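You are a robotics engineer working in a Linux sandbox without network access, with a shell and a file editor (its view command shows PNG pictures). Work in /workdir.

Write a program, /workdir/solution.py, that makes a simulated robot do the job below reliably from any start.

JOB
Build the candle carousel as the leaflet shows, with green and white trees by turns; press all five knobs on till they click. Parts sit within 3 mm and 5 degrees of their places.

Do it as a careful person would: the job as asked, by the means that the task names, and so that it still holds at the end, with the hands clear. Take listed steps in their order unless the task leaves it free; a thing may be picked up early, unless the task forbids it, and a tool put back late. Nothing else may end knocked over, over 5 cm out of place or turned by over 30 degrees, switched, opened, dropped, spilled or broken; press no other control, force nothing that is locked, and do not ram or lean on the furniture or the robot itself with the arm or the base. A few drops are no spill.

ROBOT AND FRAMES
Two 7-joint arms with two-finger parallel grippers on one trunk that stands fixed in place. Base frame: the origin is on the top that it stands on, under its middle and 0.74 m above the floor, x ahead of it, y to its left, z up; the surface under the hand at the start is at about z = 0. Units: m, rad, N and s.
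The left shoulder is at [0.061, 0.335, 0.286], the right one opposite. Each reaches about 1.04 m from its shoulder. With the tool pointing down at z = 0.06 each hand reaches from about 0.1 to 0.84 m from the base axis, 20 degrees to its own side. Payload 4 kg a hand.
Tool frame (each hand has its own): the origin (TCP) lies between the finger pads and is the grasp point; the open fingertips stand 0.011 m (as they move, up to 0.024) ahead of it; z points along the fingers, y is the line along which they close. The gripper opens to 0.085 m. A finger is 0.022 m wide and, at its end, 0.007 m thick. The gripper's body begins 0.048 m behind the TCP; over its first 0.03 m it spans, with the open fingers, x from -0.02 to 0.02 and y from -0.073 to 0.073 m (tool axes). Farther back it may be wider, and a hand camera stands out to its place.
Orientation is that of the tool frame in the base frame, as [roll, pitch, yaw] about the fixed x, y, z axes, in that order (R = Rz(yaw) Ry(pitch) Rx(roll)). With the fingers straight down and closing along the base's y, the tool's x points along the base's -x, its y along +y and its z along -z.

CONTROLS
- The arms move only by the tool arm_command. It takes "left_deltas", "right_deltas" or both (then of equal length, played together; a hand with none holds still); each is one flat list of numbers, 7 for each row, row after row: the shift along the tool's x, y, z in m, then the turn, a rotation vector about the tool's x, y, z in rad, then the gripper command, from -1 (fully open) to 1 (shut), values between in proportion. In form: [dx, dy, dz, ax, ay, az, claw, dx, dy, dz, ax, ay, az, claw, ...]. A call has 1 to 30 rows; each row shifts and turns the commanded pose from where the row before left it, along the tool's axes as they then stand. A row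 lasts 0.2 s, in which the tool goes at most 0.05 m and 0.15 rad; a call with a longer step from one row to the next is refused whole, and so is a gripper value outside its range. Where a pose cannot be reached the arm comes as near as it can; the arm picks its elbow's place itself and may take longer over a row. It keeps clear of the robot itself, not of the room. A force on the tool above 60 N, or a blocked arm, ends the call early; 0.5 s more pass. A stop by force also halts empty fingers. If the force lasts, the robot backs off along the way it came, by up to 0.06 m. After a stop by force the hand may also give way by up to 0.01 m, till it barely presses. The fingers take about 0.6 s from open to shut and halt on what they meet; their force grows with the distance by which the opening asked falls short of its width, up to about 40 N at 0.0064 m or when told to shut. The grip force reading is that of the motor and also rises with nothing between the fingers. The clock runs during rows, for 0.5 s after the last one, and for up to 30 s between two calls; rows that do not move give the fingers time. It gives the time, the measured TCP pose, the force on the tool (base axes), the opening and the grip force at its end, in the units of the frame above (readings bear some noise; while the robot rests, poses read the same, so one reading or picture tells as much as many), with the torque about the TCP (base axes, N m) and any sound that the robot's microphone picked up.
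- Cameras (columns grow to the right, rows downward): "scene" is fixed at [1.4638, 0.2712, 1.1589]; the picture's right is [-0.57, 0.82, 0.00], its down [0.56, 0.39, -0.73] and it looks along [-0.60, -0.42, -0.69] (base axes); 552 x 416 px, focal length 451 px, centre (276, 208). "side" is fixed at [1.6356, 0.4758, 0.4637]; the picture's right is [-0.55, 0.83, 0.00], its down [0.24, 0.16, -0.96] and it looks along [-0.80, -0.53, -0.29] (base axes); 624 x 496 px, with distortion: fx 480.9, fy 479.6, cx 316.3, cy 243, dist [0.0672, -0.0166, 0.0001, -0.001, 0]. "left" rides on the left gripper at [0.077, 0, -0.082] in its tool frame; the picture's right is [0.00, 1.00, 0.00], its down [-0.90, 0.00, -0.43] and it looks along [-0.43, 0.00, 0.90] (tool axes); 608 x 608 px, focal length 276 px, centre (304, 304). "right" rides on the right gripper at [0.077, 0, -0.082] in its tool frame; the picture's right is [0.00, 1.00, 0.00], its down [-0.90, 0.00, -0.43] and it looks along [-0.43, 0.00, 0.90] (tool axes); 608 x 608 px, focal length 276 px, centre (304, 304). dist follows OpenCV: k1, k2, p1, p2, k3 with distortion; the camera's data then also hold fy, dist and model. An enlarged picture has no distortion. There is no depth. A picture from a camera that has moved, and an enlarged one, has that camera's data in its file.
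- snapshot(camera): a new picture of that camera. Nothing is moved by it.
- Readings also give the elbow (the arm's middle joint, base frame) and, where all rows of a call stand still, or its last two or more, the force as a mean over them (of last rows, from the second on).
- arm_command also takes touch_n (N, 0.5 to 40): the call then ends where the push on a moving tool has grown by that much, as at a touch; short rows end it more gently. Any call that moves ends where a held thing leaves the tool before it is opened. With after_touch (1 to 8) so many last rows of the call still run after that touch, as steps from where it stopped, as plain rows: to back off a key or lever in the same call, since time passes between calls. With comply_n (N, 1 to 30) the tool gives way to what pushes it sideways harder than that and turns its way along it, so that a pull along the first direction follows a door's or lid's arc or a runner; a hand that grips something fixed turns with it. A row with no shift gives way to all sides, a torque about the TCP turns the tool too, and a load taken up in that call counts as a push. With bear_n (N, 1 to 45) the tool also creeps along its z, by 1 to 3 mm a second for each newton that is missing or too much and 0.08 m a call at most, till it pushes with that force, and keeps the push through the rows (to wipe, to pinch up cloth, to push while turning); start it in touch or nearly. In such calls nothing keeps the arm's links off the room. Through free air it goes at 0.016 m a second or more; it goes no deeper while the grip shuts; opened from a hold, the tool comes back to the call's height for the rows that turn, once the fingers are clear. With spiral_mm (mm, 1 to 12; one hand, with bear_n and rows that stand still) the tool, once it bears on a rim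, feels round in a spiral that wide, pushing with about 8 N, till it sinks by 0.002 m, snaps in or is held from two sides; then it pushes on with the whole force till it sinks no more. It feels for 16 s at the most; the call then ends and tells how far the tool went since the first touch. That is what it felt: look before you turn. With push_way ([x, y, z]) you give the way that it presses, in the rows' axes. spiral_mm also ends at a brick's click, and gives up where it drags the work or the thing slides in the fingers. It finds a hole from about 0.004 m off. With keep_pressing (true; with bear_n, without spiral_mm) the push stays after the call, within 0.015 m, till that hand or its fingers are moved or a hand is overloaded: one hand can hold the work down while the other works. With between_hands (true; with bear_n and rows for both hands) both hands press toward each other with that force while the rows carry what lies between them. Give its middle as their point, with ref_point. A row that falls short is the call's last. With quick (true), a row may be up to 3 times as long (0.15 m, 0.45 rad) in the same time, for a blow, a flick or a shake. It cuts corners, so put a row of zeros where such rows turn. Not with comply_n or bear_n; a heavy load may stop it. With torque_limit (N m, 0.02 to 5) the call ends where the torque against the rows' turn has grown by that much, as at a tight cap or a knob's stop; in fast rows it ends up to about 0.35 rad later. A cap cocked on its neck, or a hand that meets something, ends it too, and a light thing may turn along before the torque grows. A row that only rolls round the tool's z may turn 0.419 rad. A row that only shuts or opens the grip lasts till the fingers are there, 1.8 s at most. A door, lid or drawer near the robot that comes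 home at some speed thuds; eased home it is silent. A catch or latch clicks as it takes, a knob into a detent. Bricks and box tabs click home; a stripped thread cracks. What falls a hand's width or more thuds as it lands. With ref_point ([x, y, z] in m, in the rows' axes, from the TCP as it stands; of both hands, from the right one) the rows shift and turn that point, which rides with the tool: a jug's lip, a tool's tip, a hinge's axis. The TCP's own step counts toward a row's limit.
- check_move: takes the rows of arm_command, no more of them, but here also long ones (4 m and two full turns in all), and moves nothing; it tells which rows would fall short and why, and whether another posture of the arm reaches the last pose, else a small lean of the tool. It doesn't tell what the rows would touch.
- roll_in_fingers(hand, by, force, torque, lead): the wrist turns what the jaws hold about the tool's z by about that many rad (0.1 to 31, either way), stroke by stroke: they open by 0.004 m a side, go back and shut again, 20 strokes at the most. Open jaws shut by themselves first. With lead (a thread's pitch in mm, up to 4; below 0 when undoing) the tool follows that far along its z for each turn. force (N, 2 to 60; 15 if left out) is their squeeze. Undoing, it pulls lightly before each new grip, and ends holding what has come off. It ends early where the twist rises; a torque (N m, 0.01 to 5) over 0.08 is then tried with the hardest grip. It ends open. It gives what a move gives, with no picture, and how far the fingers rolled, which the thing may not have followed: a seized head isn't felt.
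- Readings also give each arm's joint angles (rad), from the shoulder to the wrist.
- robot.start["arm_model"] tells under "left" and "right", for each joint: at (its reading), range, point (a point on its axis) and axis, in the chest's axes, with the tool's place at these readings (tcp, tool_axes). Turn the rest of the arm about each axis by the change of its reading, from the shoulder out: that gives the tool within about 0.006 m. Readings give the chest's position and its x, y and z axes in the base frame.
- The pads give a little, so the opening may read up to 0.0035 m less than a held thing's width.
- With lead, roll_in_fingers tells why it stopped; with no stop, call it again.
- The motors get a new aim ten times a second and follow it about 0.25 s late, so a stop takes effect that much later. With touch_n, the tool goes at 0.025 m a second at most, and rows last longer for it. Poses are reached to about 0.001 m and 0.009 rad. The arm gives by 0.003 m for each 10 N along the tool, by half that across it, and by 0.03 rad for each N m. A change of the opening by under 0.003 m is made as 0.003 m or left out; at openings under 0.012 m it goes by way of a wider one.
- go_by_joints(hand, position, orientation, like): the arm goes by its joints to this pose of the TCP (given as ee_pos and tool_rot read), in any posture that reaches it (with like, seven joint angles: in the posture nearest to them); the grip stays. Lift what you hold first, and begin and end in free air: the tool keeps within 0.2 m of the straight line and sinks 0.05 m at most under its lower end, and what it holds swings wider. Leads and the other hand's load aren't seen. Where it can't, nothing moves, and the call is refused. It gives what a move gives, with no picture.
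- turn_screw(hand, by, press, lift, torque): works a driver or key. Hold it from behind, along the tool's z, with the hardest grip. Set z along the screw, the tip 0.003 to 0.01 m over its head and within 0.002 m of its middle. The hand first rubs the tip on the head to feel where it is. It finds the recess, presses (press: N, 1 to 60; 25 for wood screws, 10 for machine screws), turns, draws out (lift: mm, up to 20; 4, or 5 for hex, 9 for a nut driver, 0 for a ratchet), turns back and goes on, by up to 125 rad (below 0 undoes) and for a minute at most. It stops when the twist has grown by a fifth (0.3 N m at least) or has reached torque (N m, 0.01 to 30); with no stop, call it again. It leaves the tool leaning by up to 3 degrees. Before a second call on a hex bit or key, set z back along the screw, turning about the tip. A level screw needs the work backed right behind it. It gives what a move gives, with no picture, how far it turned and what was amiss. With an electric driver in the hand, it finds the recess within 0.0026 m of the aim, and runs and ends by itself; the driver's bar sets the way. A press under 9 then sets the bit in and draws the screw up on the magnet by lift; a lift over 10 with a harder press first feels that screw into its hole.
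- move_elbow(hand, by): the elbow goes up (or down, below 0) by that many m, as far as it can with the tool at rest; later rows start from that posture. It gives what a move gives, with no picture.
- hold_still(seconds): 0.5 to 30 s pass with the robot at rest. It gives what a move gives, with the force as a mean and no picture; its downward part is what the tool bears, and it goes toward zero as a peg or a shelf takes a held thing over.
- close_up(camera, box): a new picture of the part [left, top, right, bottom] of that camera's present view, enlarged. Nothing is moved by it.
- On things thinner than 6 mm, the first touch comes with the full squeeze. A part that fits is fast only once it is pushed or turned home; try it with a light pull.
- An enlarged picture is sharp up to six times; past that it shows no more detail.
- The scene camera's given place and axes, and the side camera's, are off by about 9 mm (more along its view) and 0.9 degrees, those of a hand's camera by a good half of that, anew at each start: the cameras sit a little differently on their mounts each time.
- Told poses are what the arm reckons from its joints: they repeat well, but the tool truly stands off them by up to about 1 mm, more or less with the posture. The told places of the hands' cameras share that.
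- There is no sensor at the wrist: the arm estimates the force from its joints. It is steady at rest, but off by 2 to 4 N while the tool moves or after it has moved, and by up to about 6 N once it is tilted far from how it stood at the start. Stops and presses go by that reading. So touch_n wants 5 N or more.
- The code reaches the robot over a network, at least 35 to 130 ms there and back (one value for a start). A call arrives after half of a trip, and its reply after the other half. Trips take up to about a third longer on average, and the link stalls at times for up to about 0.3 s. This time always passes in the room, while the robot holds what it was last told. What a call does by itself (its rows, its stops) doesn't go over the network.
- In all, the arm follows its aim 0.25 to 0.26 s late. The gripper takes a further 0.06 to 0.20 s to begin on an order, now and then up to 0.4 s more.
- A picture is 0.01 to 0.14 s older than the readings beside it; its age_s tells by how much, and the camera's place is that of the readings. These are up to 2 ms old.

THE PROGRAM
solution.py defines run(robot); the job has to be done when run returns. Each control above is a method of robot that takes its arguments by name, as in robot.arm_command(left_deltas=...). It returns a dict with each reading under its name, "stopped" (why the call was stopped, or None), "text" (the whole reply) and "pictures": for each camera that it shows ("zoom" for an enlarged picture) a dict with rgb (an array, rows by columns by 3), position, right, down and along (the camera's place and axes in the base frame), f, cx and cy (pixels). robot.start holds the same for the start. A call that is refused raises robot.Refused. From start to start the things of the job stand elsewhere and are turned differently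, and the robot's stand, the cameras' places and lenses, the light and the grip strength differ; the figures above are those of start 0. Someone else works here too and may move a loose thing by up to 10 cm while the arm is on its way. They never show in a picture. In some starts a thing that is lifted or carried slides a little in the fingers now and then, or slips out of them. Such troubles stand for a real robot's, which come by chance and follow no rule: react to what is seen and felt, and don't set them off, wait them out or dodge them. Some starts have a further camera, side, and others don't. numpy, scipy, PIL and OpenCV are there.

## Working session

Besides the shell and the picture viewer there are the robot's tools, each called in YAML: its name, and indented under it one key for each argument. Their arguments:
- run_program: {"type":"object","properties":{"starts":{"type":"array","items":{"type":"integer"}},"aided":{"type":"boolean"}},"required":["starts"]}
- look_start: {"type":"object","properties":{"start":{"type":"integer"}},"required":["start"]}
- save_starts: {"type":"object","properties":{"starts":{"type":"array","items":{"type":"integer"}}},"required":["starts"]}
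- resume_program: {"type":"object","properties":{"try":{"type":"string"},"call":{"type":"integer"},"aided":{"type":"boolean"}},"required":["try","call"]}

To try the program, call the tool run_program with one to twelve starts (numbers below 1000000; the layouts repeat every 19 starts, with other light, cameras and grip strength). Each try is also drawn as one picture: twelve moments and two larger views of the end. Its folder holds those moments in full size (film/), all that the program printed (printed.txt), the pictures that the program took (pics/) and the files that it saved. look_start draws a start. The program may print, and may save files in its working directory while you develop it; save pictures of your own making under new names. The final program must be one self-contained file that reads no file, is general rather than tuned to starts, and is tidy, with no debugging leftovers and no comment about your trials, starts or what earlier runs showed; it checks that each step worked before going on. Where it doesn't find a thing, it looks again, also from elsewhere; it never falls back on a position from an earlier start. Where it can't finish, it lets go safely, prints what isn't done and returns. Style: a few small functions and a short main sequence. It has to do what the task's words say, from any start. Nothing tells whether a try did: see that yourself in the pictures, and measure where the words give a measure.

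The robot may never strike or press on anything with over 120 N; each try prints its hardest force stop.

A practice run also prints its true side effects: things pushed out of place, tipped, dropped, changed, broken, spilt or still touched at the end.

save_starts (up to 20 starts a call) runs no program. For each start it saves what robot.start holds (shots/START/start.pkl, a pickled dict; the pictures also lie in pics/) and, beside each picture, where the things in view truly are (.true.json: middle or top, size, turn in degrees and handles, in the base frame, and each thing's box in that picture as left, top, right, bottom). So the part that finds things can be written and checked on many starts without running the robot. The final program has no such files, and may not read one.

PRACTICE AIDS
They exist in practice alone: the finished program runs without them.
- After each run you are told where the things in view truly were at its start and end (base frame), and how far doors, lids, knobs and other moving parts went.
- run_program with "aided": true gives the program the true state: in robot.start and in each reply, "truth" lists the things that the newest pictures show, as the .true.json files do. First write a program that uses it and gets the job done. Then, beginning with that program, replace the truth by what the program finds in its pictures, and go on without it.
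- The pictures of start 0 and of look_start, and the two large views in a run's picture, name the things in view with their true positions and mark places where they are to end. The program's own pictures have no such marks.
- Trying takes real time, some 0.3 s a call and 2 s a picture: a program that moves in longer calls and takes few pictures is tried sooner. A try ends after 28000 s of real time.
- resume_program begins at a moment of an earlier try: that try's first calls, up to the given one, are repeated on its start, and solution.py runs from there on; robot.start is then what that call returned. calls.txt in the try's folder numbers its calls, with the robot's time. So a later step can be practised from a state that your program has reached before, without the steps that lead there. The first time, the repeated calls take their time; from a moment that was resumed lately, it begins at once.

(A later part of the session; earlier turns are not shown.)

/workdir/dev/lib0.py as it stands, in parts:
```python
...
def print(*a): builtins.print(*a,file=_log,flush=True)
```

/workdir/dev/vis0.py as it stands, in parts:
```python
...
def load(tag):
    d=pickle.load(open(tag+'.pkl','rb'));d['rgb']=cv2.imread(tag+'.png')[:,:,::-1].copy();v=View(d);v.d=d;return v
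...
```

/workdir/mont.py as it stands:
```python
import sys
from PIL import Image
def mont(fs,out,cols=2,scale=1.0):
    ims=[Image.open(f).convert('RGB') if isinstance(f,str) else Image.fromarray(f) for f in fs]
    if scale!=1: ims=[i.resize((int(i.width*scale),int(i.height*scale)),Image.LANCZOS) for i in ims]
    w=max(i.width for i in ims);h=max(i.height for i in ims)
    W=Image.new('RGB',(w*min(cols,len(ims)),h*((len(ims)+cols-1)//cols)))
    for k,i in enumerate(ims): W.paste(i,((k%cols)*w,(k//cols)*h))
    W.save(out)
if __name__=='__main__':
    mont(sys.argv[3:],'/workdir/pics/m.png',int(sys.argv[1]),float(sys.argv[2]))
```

```bash
cd /workdir; cat dev/m5.py; cat dev/e7.py; ls shots/0 shots/0/pics; cat shots/0/pics/*scene*.true.json | head -80
```

```text
from m3 import *
C=[counts(p,2.5) for p,_ in baselat()];C[0][1]=(0,0)
G=(15,100,78,22.2,20.5,23,63,8.8,6.3,28,14,19,2.9,34,1.5,31)
def body(x): return pose([x[6],x[7],x[8]],Rot.from_euler('z',x[9]).as_matrix())
for name,V in (('left',[load('/workdir/runs/008_start0/z%02d'%k) for k in (0,1,2,3,4)]),('right',[load('/workdir/runs/005_start0/z%02d'%k) for k in range(13)]),('right',[load('/workdir/runs/005_start0/c%02d'%k) for k in range(13)])):
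  for sf,ss in ((1e-6,1e-6),(.01,1e-6),(.01,.01)):
    def model(x,k):
        LA=[(np.array(p)*[1+x[11],1],np.array(xy)*(1+x[11]),c) for (p,xy),c in zip(baselat(G),C)]
        return LA,np.diag([1+x[10],1+x[10],1,1])@inv(V[k].tool@MOUNT@twist(x))@body(x)
    x0=np.r_[CAL[name][:3,3],Rot.from_matrix(CAL[name][:3,:3]).as_rotvec(),.6235,-.03,0.001,0.053,0,0]
    x,s,dbg=fitall(V,model,x0,[.005]*3+[.01]*3+[.003,.003,.002,.02,sf,ss],sched=(3,2,1.5,1,1),mask=mask)
    print(name,(x*1e3).round(1).tolist(),(s*1e3)[[2,8,10,11]],np.mean([d[3].mean() for d in dbg]).round(4))
def run(robot):
    L,R=Arm(robot,'left'),Arm(robot,'right')
    def view(A,P,yaw,pitch,d,r,tag,zs=0.25):
        M=down(np.radians(yaw),np.radians(pitch));p=lookfrom(A,P,d,M)
        A.go([A.cp[0],A.cp[1],max(zs,A.cp[2])]);A.go([p[0],p[1],max(zs,p[2])],M);A.go(p,M,wait=4);A.zoom(P,r,tag)
    L.go([0.6,0.3,0.3],down(1.5))
    F=[0.705,0.312,0.016]
    view(L,F,110,-25,0.16,0.02,'fin1');view(L,F,170,15,0.15,0.02,'fin2');view(L,F,60,0,0.15,0.02,'fin3')
    L.go([0.55,0.35,0.3],down(1.5))
    R.go([0.5,-0.4,0.3],down(-1.5))
    for k,(y,p) in enumerate([(-150,-25),(-200,0)]):
        view(R,[0.54,-0.405,0.07],y,p,0.2,0.065,'pillar%d'%k);R.zoom([0.54,-0.405,0.1],0.025,'ptop%d'%k);R.zoom([0.54,-0.405,0.015],0.025,'pbot%d'%k)
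    R.go([0.5,-0.3,0.3],down(-1.57))
    R.go([0.5,-0.1,0.32],down(-np.pi/2))
    Mc=down(-np.pi/2,np.radians(-64.4));c=np.array([0.5,-0.1,0.42])
    L.go([0.5,0.35,0.45],down(0.5))
    robot.go_by_joints(hand='left',position=[0.5,0.35,0.45],orientation=list(Rot.from_matrix(Mc).as_euler('xyz')))
    L.read(robot.hold_still(seconds=0.5));L.cp,L.cR=L.p,L.R
    L.go(lookfrom(L,c,0.42,Mc),Mc,wait=4)
    for tag,yaw,w in [('h0',-90,0.085),('h1',-90,0.04),('h2',-90,0.015),('h3',0,0.015)]:
        R.go(R.cp,down(np.radians(yaw)));R.grip(w);R.go(R.cp,wait=4);z=L.zoom(c,0.15,tag);pickle.dump((R.p,R.R,R.w),open(tag+'_r.pkl','wb'));R.snap(tag+'own')
shots/0:
pics
start.pkl

shots/0/pics:
000_left.json
000_left.png
000_left.true.json
000_right.json
000_right.png
000_right.true.json
000_scene.json
000_scene.png
000_scene.true.json
000_side.json
000_side.png
000_side.true.json
{"time_s": 0.0, "things": [{"name": "carousel base", "centre": [0.624, -0.03, 0.017], "size": [0.204, 0.204, 0.034], "yaw": 93.0, "tilt": 0, "foot_top_z": [0.0, 0.034], "box": [318, 263, 385, 320]}, {"name": "carousel turntable", "centre": [0.545, 0.173, 0.084], "size": [0.1, 0.098, 0.156], "yaw": 0.0, "tilt": 0, "foot_top_z": [0.006, 0.162], "box": [407, 272, 441, 319]}, {"name": "wooden tree", "centre": [0.607, -0.405, 0.033], "size": [0.024, 0.024, 0.053], "yaw": 0.0, "tilt": 0, "foot_top_z": [0.006, 0.059], "box": [254, 226, 261, 239]}, {"name": "carousel pillar", "centre": [0.54, -0.405, 0.063], "size": [0.015, 0.015, 0.111], "yaw": 0.0, "tilt": 0, "foot_top_z": [0.007, 0.118], "box": [266, 201, 271, 224]}, {"name": "carousel candle", "centre": [0.74, -0.405, 0.015], "size": [0.038, 0.038, 0.017], "yaw": 0.0, "tilt": 0, "foot_top_z": [0.006, 0.023], "box": [227, 253, 239, 265]}, {"name": "wooden tree", "centre":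 [0.577, -0.275, 0.033], "size": [0.024, 0.024, 0.053], "yaw": -51.0, "tilt": 0, "foot_top_z": [0.006, 0.059], "box": [290, 237, 297, 250]}, {"name": "carousel pillar", "centre": [0.54, -0.338, 0.063], "size": [0.015, 0.015, 0.111], "yaw": 0.0, "tilt": 0, "foot_top_z": [0.007, 0.118], "box": [282, 209, 287, 232]}, {"name": "carousel candle", "centre": [0.74, -0.338, 0.015], "size": [0.038, 0.038, 0.017], "yaw": 0.0, "tilt": 0, "foot_top_z": [0.006, 0.023], "box": [243, 262, 255, 274]}, {"name": "wooden tree", "centre": [0.595, -0.341, 0.033], "size": [0.024, 0.024, 0.053], "yaw": 171.0, "tilt": 0, "foot_top_z": [0.006, 0.059], "box": [271, 231, 278, 245]}, {"name": "carousel pillar", "centre": [0.54, -0.272, 0.063], "size": [0.015, 0.015, 0.111], "yaw": 0.0, "tilt": 0, "foot_top_z": [0.007, 0.118], "box": [298, 217, 304, 240]}, {"name": "carousel candle", "centre": [0.74, -0.272, 0.015], "size": [0.038, 0.038, 0.017], "yaw": 0.0, "tilt": 0, "foot_top_z": [0.006, 0.023], "box": [260, 271, 272, 284]}, {"name": "wooden tree", "centre": [0.636, -0.246, 0.033], "size": [0.024, 0.024, 0.053], "yaw": -103.0, "tilt": 0, "foot_top_z": [0.006, 0.059], "box": [287, 251, 295, 265]}, {"name": "carousel pillar", "centre": [0.54, -0.205, 0.063], "size": [0.015, 0.015, 0.111], "yaw": 0.0, "tilt": 0, "foot_top_z": [0.007, 0.118], "box": [315, 226, 321, 249]}, {"name": "carousel candle", "centre": [0.74, -0.205, 0.015], "size": [0.038, 0.038, 0.017], "yaw": 0.0, "tilt": 0, "foot_top_z": [0.006, 0.023], "box": [277, 281, 290, 294]}, {"name": "carousel roof", "centre": [0.554, 0.327, 0.016], "size": [0.114, 0.114, 0.02], "yaw": 90.0, "tilt": 0, "foot_top_z": [0.006, 0.026], "box": [448, 309, 500, 358]}, {"name": "carousel fan", "centre": [0.69, 0.21, 0.018], "size": [0.147, 0.147, 0.024], "yaw":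 0.0, "tilt": 0, "foot_top_z": [0.006, 0.03], "box": [391, 323, 443, 371]}]}
```

```bash
cd /workdir; ls start0/pics; ls runs/004_start1 runs/008_start0 runs/007_start2; python3 mont.py 2 1.3 start0/pics/000_scene.png start0/pics/000_side.png start0/pics/000_left.png start0/pics/000_right.png
```

```text
000_left.json
000_left.png
000_right.json
000_right.png
000_scene.json
000_scene.png
000_side.json
000_side.png
runs/004_start1:
calls.txt
film
film.png
l0.pkl
l0.png
pics
printed.txt
r0.pkl
r0.png
solution.py

runs/007_start2:
calls.txt
candle_0.pkl
candle_0.png
candle_1.pkl
candle_1.png
candle_2.pkl
candle_2.png
candle_own.pkl
candle_own.png
film
film.png
knob_0.pkl
knob_0.png
knob_1.pkl
knob_1.png
knob_2.pkl
knob_2.png
knob_own.pkl
knob_own.png
log.txt
pics
pillar_0.pkl
pillar_0.png
pillar_1.pkl
pillar_1.png
pillar_2.pkl
pillar_2.png
pillar_own.pkl
pillar_own.png
printed.txt
solution.py
tree_0.pkl
tree_0.png
tree_1.pkl
tree_1.png
tree_2.pkl
tree_2.png
tree_own.pkl
tree_own.png

runs/008_start0:
calls.txt
candle0.pkl
candle0.png
candle1.pkl
candle1.png
fan0.pkl
fan0.png
fan1.pkl
fan1.png
fan2.pkl
fan2.png
fan3.pkl
fan3.png
film
film.png
fin0.pkl
fin0.png
fin1.pkl
fin1.png
fin2.pkl
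fin2.png
fin3.pkl
fin3.png
h0.pkl
h0.png
h0_r.pkl
h0own.pkl
h0own.png
h1.pkl
h1.png
h1_r.pkl
h1own.pkl
h1own.png
h2.pkl
h2.png
h2_r.pkl
h2own.pkl
h2own.png
h3.pkl
h3.png
h3_r.pkl
h3own.pkl
h3own.png
knob0.pkl
knob0.png
knob1.pkl
knob1.png
leaf0.pkl
leaf0.png
leaf1.pkl
leaf1.png
log.txt
pbot0.pkl
pbot0.png
pbot1.pkl
pbot1.png
pics
pillar0.pkl
pillar0.png
pillar1.pkl
pillar1.png
printed.txt
ptop0.pkl
ptop0.png
ptop1.pkl
ptop1.png
roof0.pkl
roof0.png
roof1.pkl
roof1.png
roof2.pkl
roof2.png
solution.py
tree0.pkl
tree0.png
tree1.pkl
tree1.png
tt0.pkl
tt0.png
tt1.pkl
tt1.png
tt2.pkl
tt2.png
tt3.pkl
tt3.png
tt4.pkl
tt4.png
tt5.pkl
tt5.png
tt6.pkl
tt6.png
z00.pkl
z00.png
z01.pkl
z01.png
z02.pkl
z02.png
z03.pkl
z03.png
z04.pkl
z04.png
z05.pkl
z05.png
```

View /workdir/pics/m.png

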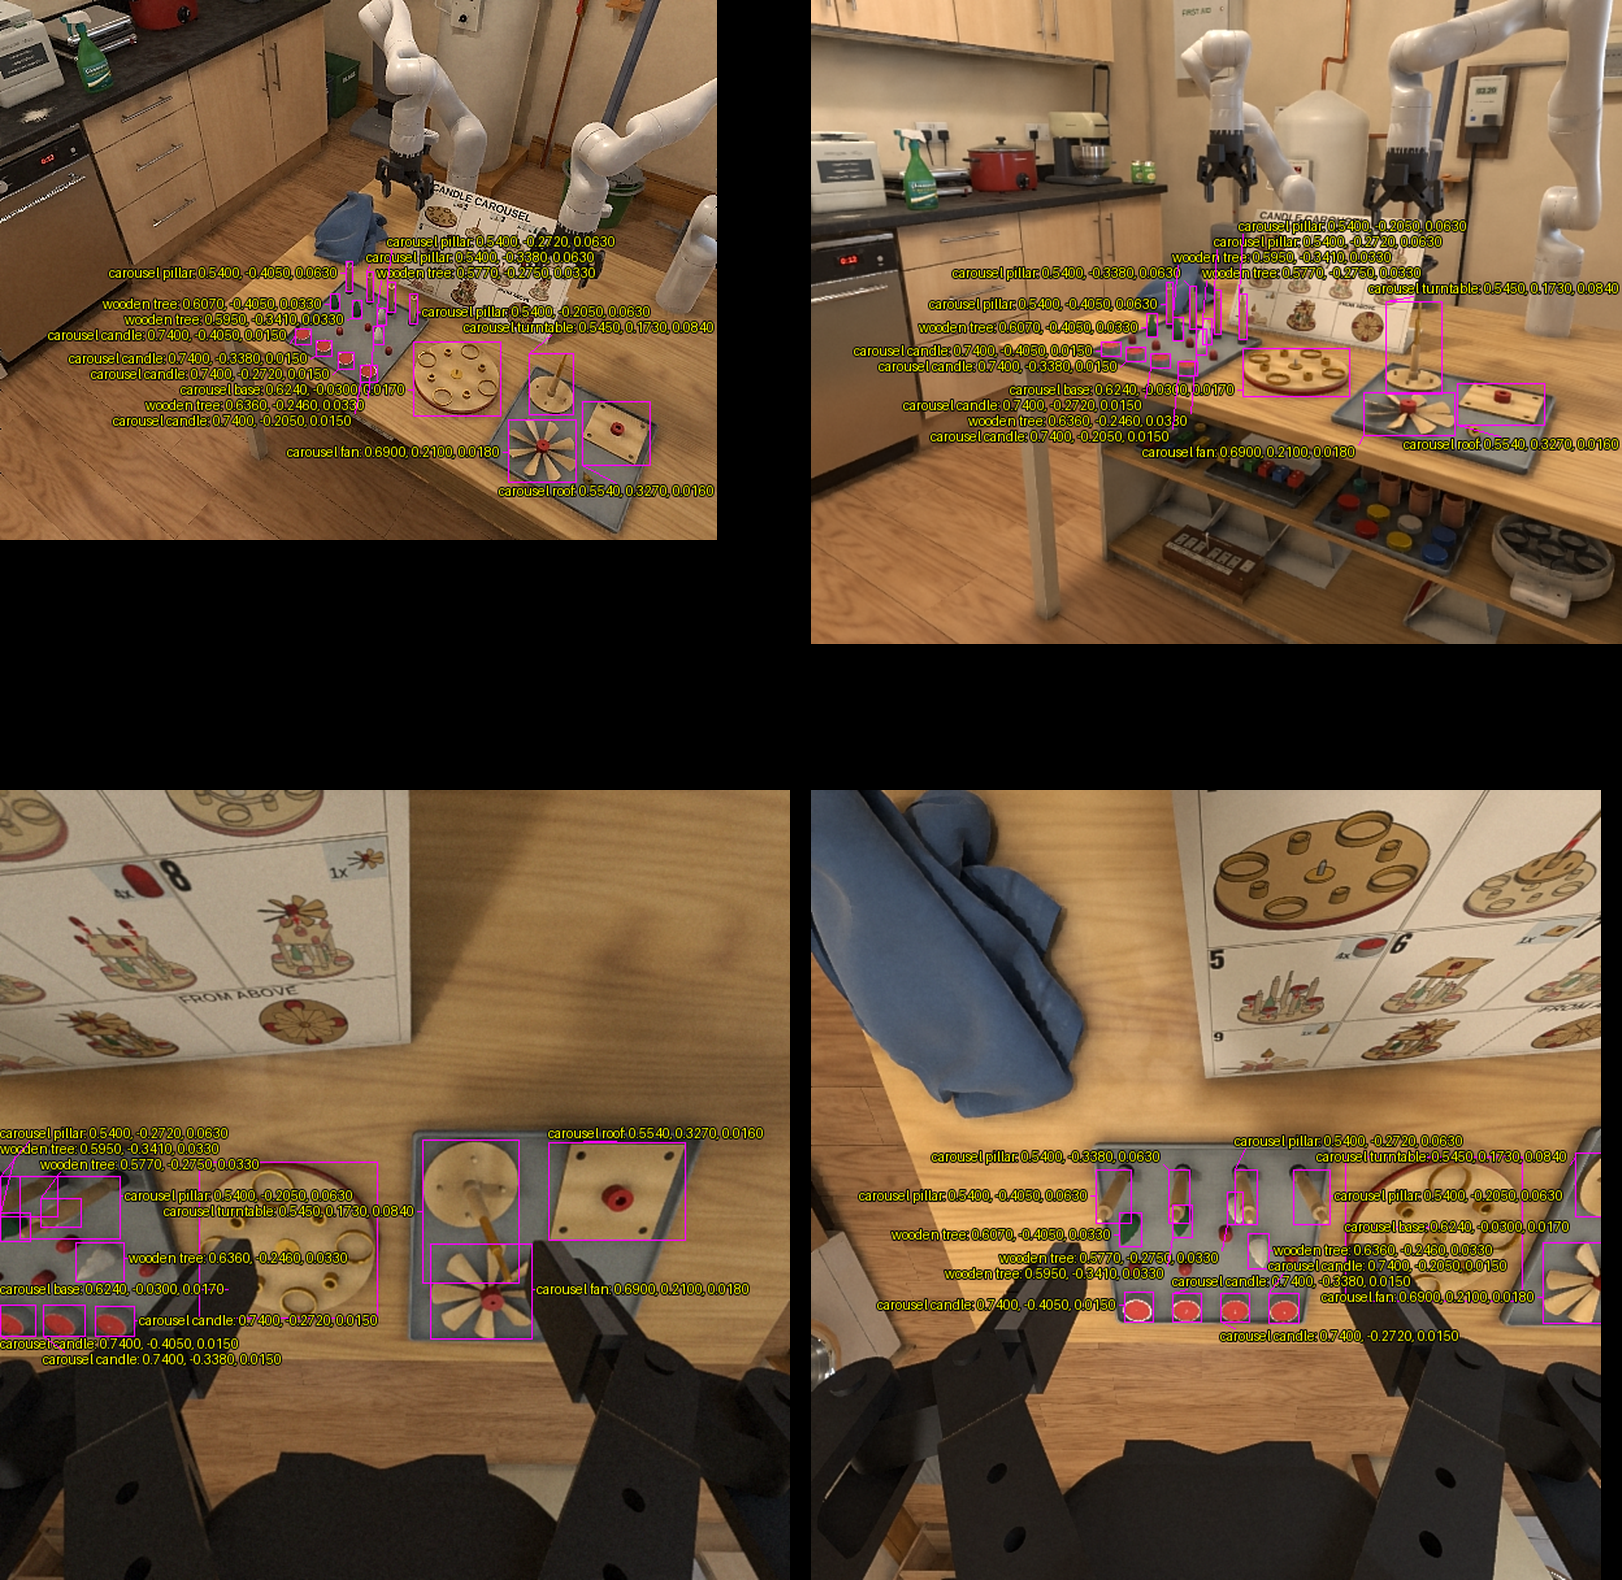

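```bash
cd /workdir; python3 mont.py 4 0.75 runs/007_start2/{candle,knob,pillar,tree}_own.png runs/004_start{1,2,4,9}/r0.png runs/004_start{1,2,4,9}/l0.png; cat dev/e3.py | head -40
```

```text
def run(robot):
    L,R=Arm(robot,'left'),Arm(robot,'right')
    L.go([0.5,0.4,0.32],down(0.5))
    R.go([0.58,-0.2,0.3],down(0))
    R.go([0.58,-0.1,0.25],down(-np.pi/2))
    R.go([0.58,-0.03,0.2],down(-np.pi+0.001))
    def still(p,M):
        for i in range(2):
            R.read(robot.hold_still(seconds=0.5));print('   still',np.round((R.p-p)*1e3,1),np.round(Rot.from_matrix(R.R.T@M).as_rotvec()*1e3,1),R.f)
    M=down(np.pi)
    for p in ([0.58,-0.1,0.2],[0.58,-0.101,0.2],[0.58,-0.1012,0.2],[0.5805,-0.1012,0.2],[0.5805,-0.1012,0.19],[0.5805,-0.03,0.12],[0.5805,-0.03,0.12],[0.5805,-0.03,0.12]):
        R.go(p,M);still(p,M)
    B=np.array([0.624,-0.03,0.02]);k=0
    for yaw,pitch,d in [(-180,0,.2),(-180,0,.25),(-180,15,.2),(-180,25,.25),(-225,0,.2),(-270,0,.22),(-135,0,.2),(-90,0,.22),(-45,0,0.22),(0,0,.22),(0,20,.22),(0,-15,.22),(-45,-20,0.22)]:
        M=down(np.radians(yaw),np.radians(pitch));p=lookfrom(R,B,d,M)
        R.go([R.p[0],R.p[1],0.2]);
        if abs(Rot.from_matrix(R.R.T@M).magnitude())>2: R.go([0.6,-0.05,0.2],down(np.radians(yaw-60)))
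        R.go([p[0],p[1],0.2],M);R.go(p,M);R.read(robot.hold_still(seconds=0.5))
        R.snap('c%02d'%k);R.zoom(B,0.115,'z%02d'%k);k+=1
```

View /workdir/pics/m.png

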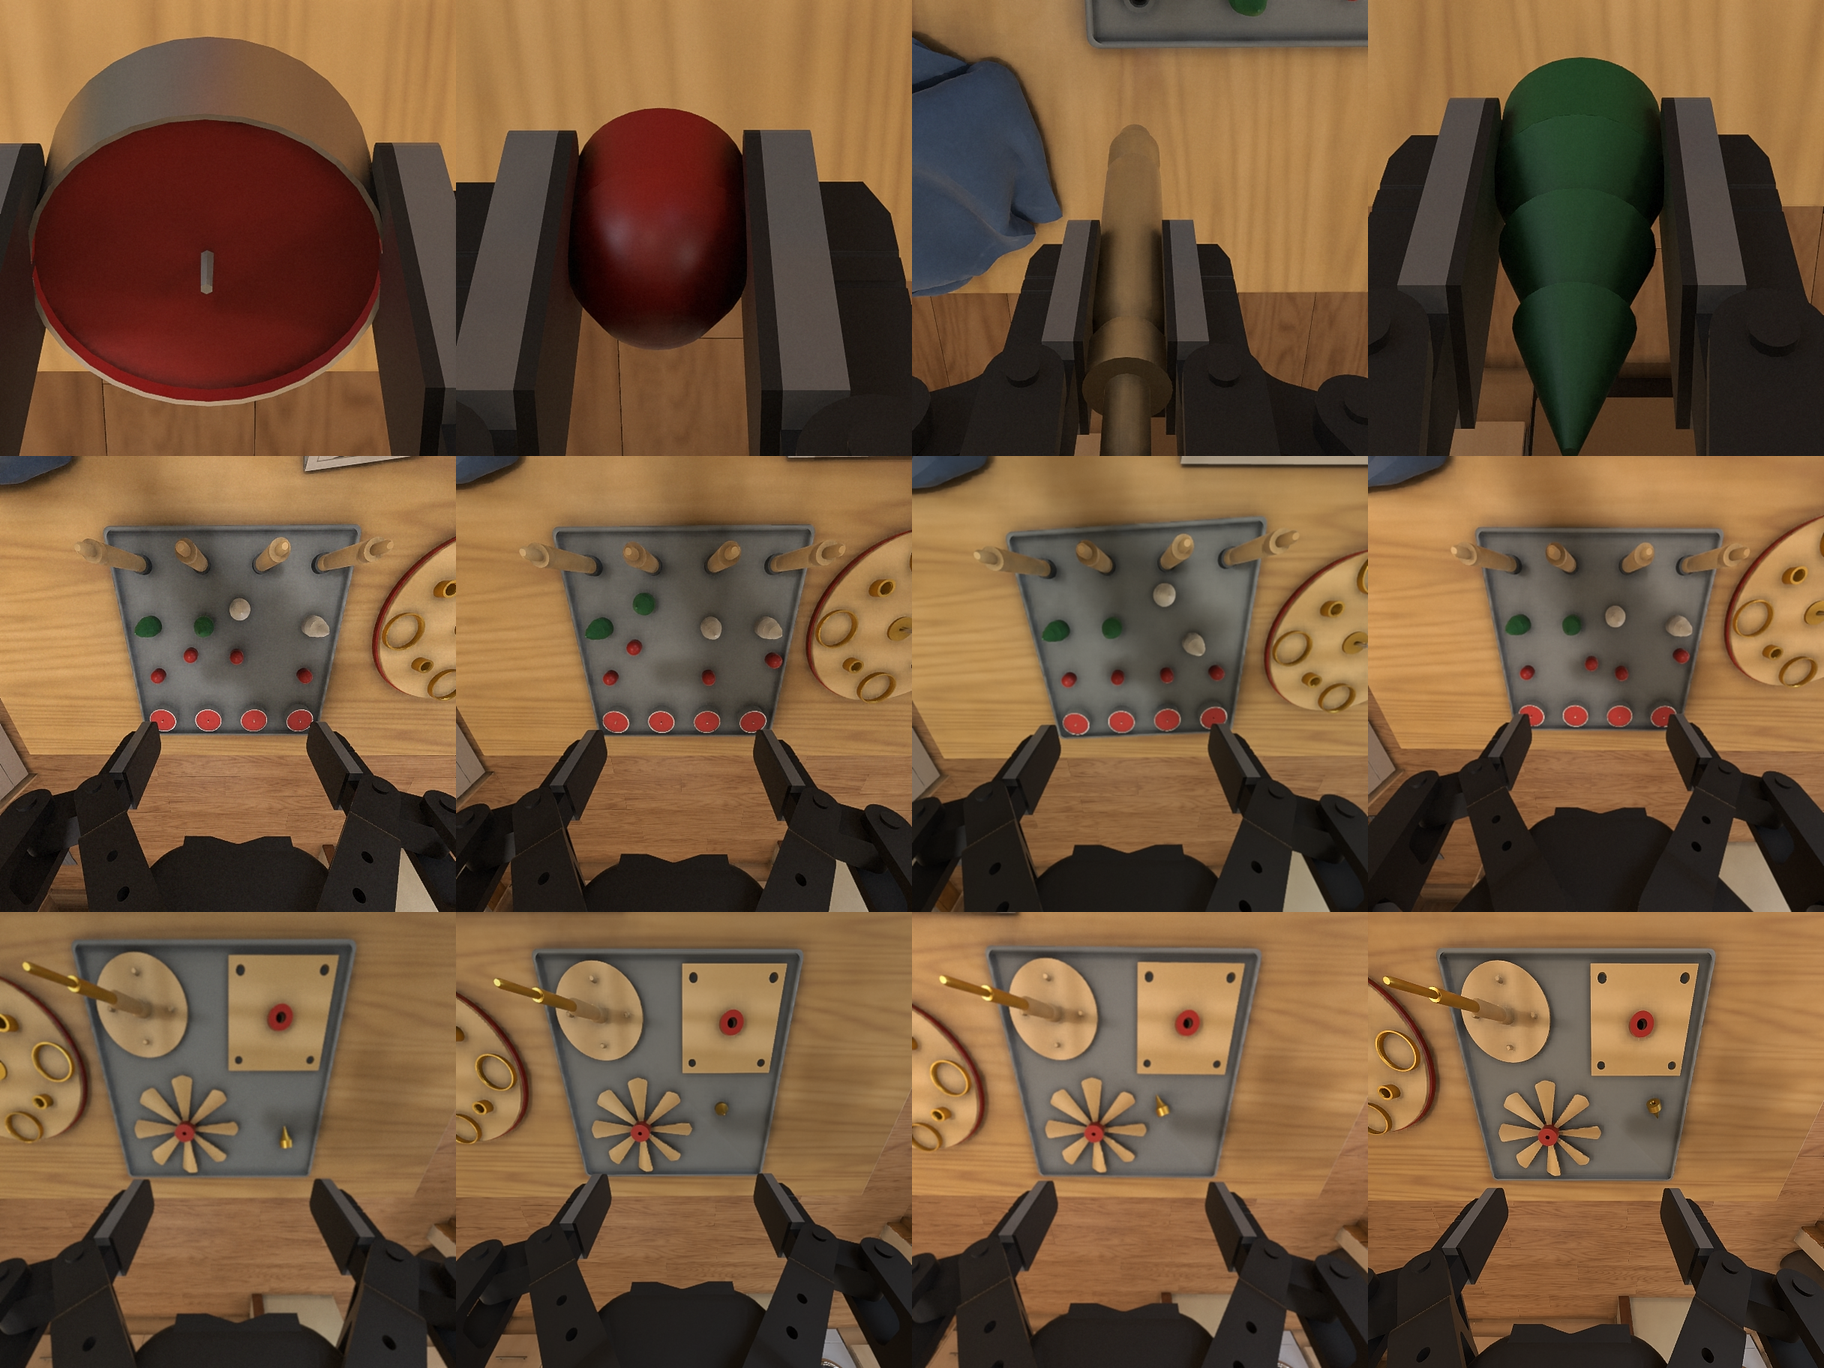

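```bash
cd /workdir; python3 - <<'E'
import json,glob,pickle,numpy as np
for s in range(19):
    th={}
    for f in glob.glob(f'shots/{s}/pics/*.true.json'):
        for t in json.load(open(f))['things']: th[(t['name'],tuple(t['centre']))]=t
    g=lambda n:[(round(t['centre'][0]*1e3),round(t['centre'][1]*1e3)) for (k,c),t in th.items() if n in k]
    b=[t for (k,c),t in th.items() if 'base' in k][0]
    print(s,'base',g('base'),b['yaw'],'tt',g('turnt'),'roof',g('roof'),'fan',g('fan'),'pil',sorted(g('pillar'),key=lambda p:p[1])[::3],'cand',sorted(g('candle'),key=lambda p:p[1])[::3],'trees',sorted(g('tree'),key=lambda p:p[1]))
st=pickle.load(open('shots/0/start.pkl','rb'));print(st.keys());print(st['arm_model']['right'])
E
python3 mont.py 2 1.3 runs/008_start0/leaf0.png runs/008_start0/leaf1.png
```

```text
0 base [(624, -30)] 93.0 tt [(545, 173)] roof [(554, 327)] fan [(690, 210)] pil [(540, -405), (540, -205)] cand [(740, -405), (740, -205)] trees [(607, -405), (595, -341), (577, -275), (636, -246)]
1 base [(557, 81)] 95.0 tt [(495, 273)] roof [(504, 427)] fan [(640, 310)] pil [(490, -305), (490, -105)] cand [(690, -305), (690, -105)] trees [(557, -305), (557, -238), (537, -195), (557, -105)]
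2 base [(609, 55)] 90.0 tt [(545, 273)] roof [(554, 427)] fan [(690, 310)] pil [(540, -305), (540, -105)] cand [(740, -305), (740, -105)] trees [(607, -305), (579, -250), (607, -172), (607, -105)]
3 base [(563, 72)] 82.0 tt [(495, 273)] roof [(504, 427)] fan [(640, 310)] pil [(490, -305), (490, -105)] cand [(690, -305), (690, -105)] trees [(557, -305), (545, -214), (552, -150), (557, -105)]
4 base [(625, 4)] 95.0 tt [(545, 223)] roof [(554, 377)] fan [(690, 260)] pil [(540, -367), (532, -167)] cand [(740, -358), (732, -159)] trees [(607, -364), (604, -298), (568, -236), (624, -197)]
5 base [(619, -19)] -89.0 tt [(545, 173)] roof [(554, 327)] fan [(690, 210)] pil [(518, -408), (530, -208)] cand [(718, -420), (730, -220)] trees [(585, -412), (591, -319), (579, -269), (607, -198)]
6 base [(623, 26)] 90.0 tt [(545, 224)] roof [(560, 378)] fan [(692, 256)] pil [(535, -355), (537, -155)] cand [(735, -357), (738, -157)] trees [(602, -356), (591, -304), (603, -222), (579, -173)]
7 base [(539, 67)] 81.0 tt [(495, 273)] roof [(504, 427)] fan [(640, 310)] pil [(490, -305), (490, -105)] cand [(690, -305), (690, -105)] trees [(557, -305), (559, -258), (530, -214), (551, -95)]
8 base [(593, 7)] 87.0 tt [(545, 223)] roof [(554, 377)] fan [(690, 260)] pil [(540, -355), (540, -155)] cand [(740, -355), (740, -155)] trees [(607, -355), (582, -254), (581, -192), (628, -153)]
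9 base [(590, 13)] 96.0 tt [(545, 223)] roof [(554, 377)] fan [(690, 260)] pil [(540, -355), (540, -155)] cand [(740, -355), (740, -155)] trees [(607, -355), (607, -288), (596, -234), (607, -155)]
10 base [(539, 0)] 89.0 tt [(495, 223)] roof [(504, 377)] fan [(640, 260)] pil [(490, -355), (490, -155)] cand [(690, -355), (690, -155)] trees [(557, -355), (555, -251), (580, -187), (579, -143)]
11 base [(606, 23)] 92.0 tt [(545, 223)] roof [(554, 377)] fan [(690, 260)] pil [(540, -355), (540, -155)] cand [(740, -355), (740, -155)] trees [(607, -355), (607, -288), (607, -222), (622, -138)]
12 base [(523, 25)] 93.0 tt [(445, 223)] roof [(454, 377)] fan [(590, 260)] pil [(438, -360), (420, -161)] cand [(637, -342), (619, -143)] trees [(505, -354), (499, -287), (493, -221), (511, -177)]
13 base [(601, -25)] 91.0 tt [(545, 173)] roof [(554, 327)] fan [(690, 210)] pil [(524, -404), (526, -204)] cand [(724, -406), (726, -206)] trees [(591, -405), (591, -338), (593, -293), (612, -187)]
14 base [(549, 60)] 89.0 tt [(495, 273)] roof [(504, 427)] fan [(640, 310)] pil [(490, -305), (490, -105)] cand [(690, -305), (690, -105)] trees [(557, -305), (532, -214), (557, -172), (582, -116)]
15 base [(610, -24)] 87.0 tt [(545, 173)] roof [(554, 327)] fan [(690, 210)] pil [(531, -416), (532, -215)] cand [(732, -416), (732, -216)] trees [(598, -416), (606, -336), (583, -264), (618, -204)]
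16 base [(566, 134)] 86.0 tt [(495, 323)] roof [(504, 477)] fan [(640, 360)] pil [(490, -255), (490, -55)] cand [(690, -255), (690, -55)] trees [(557, -255), (631, -214), (581, -107), (557, -55)]
17 base [(565, 62)] 96.0 tt [(495, 273)] roof [(504, 427)] fan [(640, 310)] pil [(490, -305), (490, -105)] cand [(690, -305), (690, -105)] trees [(557, -305), (567, -214), (557, -172), (526, -121)]
18 base [(562, 14)] 96.0 tt [(495, 223)] roof [(504, 377)] fan [(640, 260)] pil [(495, -375), (485, -175)] cand [(695, -365), (685, -165)] trees [(562, -371), (558, -305), (529, -227), (531, -163)]
dict_keys(['stopped', 'text', 't', 'left_ee_pos', 'left_tool_rot', 'left_force', 'left_wrist_torque', 'left_gripper_width', 'left_gripper_force', 'left_joint angles', 'left_elbow', 'right_ee_pos', 'right_tool_rot', 'right_force', 'right_wrist_torque', 'right_gripper_width', 'right_gripper_force', 'right_joint angles', 'right_elbow', 'chest position', 'chest axes', 'pictures', 'arm_model'])
{'at': [-0.83113, 0.65293, -1.54933, 1.60099, 0.65328, 1.5331, 2.40018], 'range': [[-3.05433, 3.05433], [-2.19911, 2.19911], [-3.05433, 3.05433], [0.03491, 2.53073], [-3.05433, 3.05433], [-2.04204, 2.04204], [-3.05433, 3.05433]], 'point': [[0.06, -0.33, -0.1283], [0.056, -0.3336, 0.0], [0.1375, -0.4323, 0.1671], [0.2203, -0.5229, 0.3381], [0.3707, -0.3785, 0.3343], [0.4487, -0.3069, 0.3304], [0.4486, -0.3067, 0.1629]], 'axis': [[0.0, 0.0, 1.0], [0.7387, 0.674, 0.0], [-0.4095, 0.4488, -0.7943], [-0.5194, 0.6011, 0.6074], [-0.7374, -0.6745, 0.037], [-0.675, 0.7379, 0.0], [-0.0005, -0.0004, 1.0]], 'slides': [False, False, False, False, False, False, False], 'tcp': [0.4487, -0.3067, 0.0209], 'tool_axes': [[-1.0, 0.0006, -0.0005], [0.0006, 1.0, 0.0004], [0.0005, 0.0004, -1.0]]}
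```

View /workdir/pics/m.png

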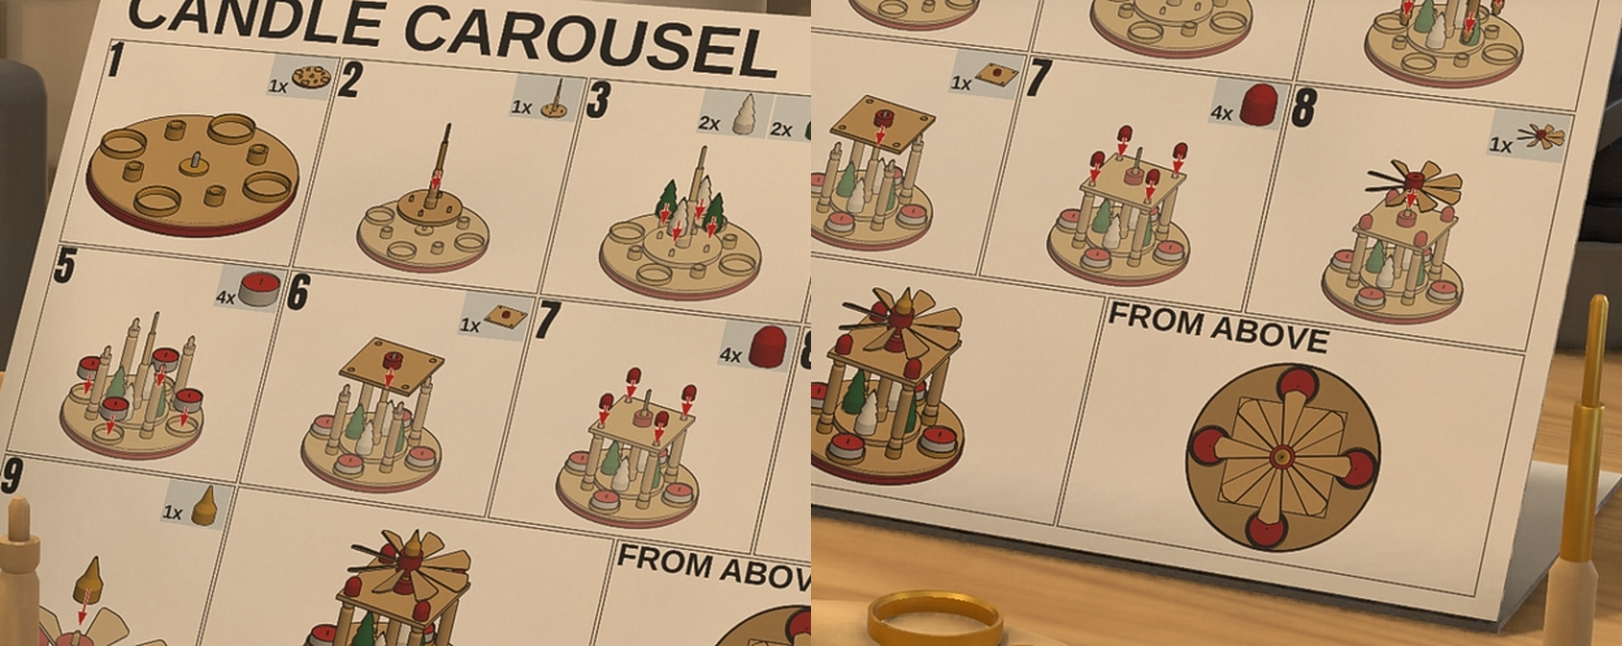

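```bash
cd /workdir; python3 - <<'E'
import json,glob,pickle,numpy as np,cv2
np.set_printoptions(precision=2,suppress=True,linewidth=200)
for s in range(19):
    st=pickle.load(open(f'shots/{s}/start.pkl','rb'))
    th={}
    for f in glob.glob(f'shots/{s}/pics/*.true.json'):
        for t in json.load(open(f))['things']: th[(t['name'],tuple(t['centre']))]=t
    b=[t for (k,c),t in th.items() if 'base' in k][0]
    print(s,b['foot_top_z'],np.array(st['right_joint angles']),np.array(st['left_joint angles']),st['right_ee_pos'],st['left_ee_pos'],st['chest position'])
E
python3 mont.py 5 0.62 $(for i in 0 1 2 3 4 5 6 7 8 9 10 11 12 13 14 15 16 17 18; do echo shots/$i/pics/000_right.png; done)
```

```text
0 [0.0, 0.034] [-0.83  0.65 -1.55  1.6   0.65  1.53  2.4 ] [ 0.23  0.42 -0.47  1.48  0.19  1.29  2.43] [0.4486, -0.3068, 0.3065] [0.4501, 0.0948, 0.2773] [-0.0001, 0.0, 0.2859]
1 [0.0, 0.034] [-0.72  0.6  -1.43  1.51  0.59  1.54  2.44] [-0.16  0.36 -0.8   1.64  0.27  1.25  2.45] [0.4632, -0.285, 0.3218] [0.429, 0.1655, 0.2733] [0.0001, 0.0001, 0.2857]
2 [0.0, 0.034] [-0.25  0.29 -0.84  1.55  0.21  1.4   2.54] [-0.06  0.38 -0.76  1.5   0.27  1.36  2.42] [0.4212, -0.1835, 0.3301] [0.4386, 0.138, 0.306] [0.0001, -0.0, 0.2858]
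3 [0.0, 0.034] [-0.19  0.33 -0.79  1.61  0.24  1.31  2.5 ] [-0.01  0.27 -0.56  1.48  0.14  1.44  2.58] [0.4253, -0.174, 0.2955] [0.4292, 0.1673, 0.3417] [-0.0, 0.0001, 0.2859]
4 [0.0, 0.034] [-0.72  0.73 -1.48  1.67  0.74  1.43  2.29] [ 0.19  0.35 -0.46  1.39  0.15  1.44  2.49] [0.4637, -0.284, 0.2546] [0.4454, 0.1153, 0.3316] [0.0, -0.0, 0.2858]
5 [0.0, 0.034] [-0.77  0.64 -1.5   1.58  0.65  1.52  2.4 ] [ 0.29  0.62 -0.41  1.08  0.23  1.48  2.49] [0.4571, -0.2937, 0.3047] [0.539, 0.0701, 0.2945] [-0.0, 0.0001, 0.2858]
6 [0.0, 0.034] [ 0.58  0.51  1.08  1.51 -0.45  1.39 -2.62] [-0.1   0.57 -0.73  1.44  0.39  1.28  2.48] [0.5118, -0.371, 0.2822] [0.5159, 0.1699, 0.2442] [0.0002, -0.0, 0.2857]
7 [0.0, 0.034] [-0.79  0.77 -1.53  1.74  0.78  1.42  2.27] [-0.07  0.3  -0.65  1.58  0.18  1.33  2.54] [0.4526, -0.301, 0.241] [0.4283, 0.1679, 0.3049] [0.0001, -0.0, 0.2856]
8 [0.0, 0.034] [-0.69  0.56 -1.38  1.47  0.56  1.55  2.47] [ 0.42  0.21 -0.3   1.56  0.07  1.39  2.4 ] [0.4665, -0.2777, 0.3326] [0.3655, 0.0882, 0.33] [0.0001, 0.0001, 0.2857]
9 [0.0, 0.034] [ 2.04 -0.56  1.25  1.81  0.53  1.53  2.28] [ 0.33  0.47 -0.38  1.5   0.18  1.21  2.4 ] [0.3667, -0.2784, 0.3264] [0.4544, 0.0721, 0.2414] [-0.0, 0.0002, 0.286]
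10 [0.0, 0.034] [-0.7   0.67 -1.45  1.58  0.66  1.49  2.35] [ 0.1   0.32 -0.52  1.41  0.16  1.45  2.52] [0.4676, -0.2768, 0.2866] [0.4391, 0.137, 0.3417] [0.0, -0.0, 0.2857]
11 [0.0, 0.034] [-0.61  0.58 -1.31  1.49  0.56  1.5   2.44] [ 0.21  0.61 -0.48  1.19  0.27  1.4   2.48] [0.4766, -0.2615, 0.3128] [0.5357, 0.089, 0.2705] [0.0, -0.0001, 0.2857]
12 [0.0, 0.034] [ 2.12 -0.56  1.3   1.79  0.54  1.52  2.25] [ 0.29  0.2  -0.45  1.54  0.09  1.42  2.4 ] [0.3751, -0.2645, 0.3237] [0.3627, 0.0978, 0.3439] [-0.0001, 0.0, 0.2857]
13 [0.0, 0.034] [ 2.09 -0.57  1.29  1.82  0.55  1.5   2.25] [ 0.38  0.64 -0.34  0.92  0.2   1.61  2.49] [0.3719, -0.2705, 0.316] [0.541, 0.0487, 0.327] [0.0, 0.0001, 0.2858]
14 [0.0, 0.034] [ 2.14 -0.52  1.32  1.71  0.51  1.57  2.29] [ 0.13  0.39 -0.57  1.43  0.21  1.39  2.44] [0.3816, -0.2568, 0.3458] [0.4463, 0.1107, 0.3107] [0.0, 0.0, 0.2859]
15 [0.0, 0.034] [ 0.26  0.59  0.89  1.46 -0.46  1.31 -2.48] [ 0.67  0.35 -0.14  1.56  0.05  1.24  2.33] [0.5341, -0.4587, 0.2392] [0.3745, 0.0253, 0.2699] [-0.0001, -0.0, 0.2857]
16 [0.0, 0.034] [-0.02  0.38 -0.66  1.62  0.24  1.23  2.45] [-0.07  0.24 -0.56  1.62  0.13  1.31  2.63] [0.4362, -0.1463, 0.2655] [0.4197, 0.1882, 0.3054] [-0.0001, 0.0001, 0.2858]
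17 [0.0, 0.034] [-0.55  0.58 -1.22  1.51  0.54  1.44  2.44] [ 0.18  0.39 -0.49  1.49  0.19  1.31  2.45] [0.4829, -0.2501, 0.2949] [0.447, 0.1093, 0.2851] [-0.0, -0.0, 0.2857]
18 [0.0, 0.034] [-0.55  0.46 -0.97  1.68  0.4   1.22  2.63] [ 0.24  0.38 -0.43  1.43  0.16  1.36  2.47] [0.4644, -0.2824, 0.2501] [0.4481, 0.1022, 0.3031] [-0.0, -0.0002, 0.2858]
```

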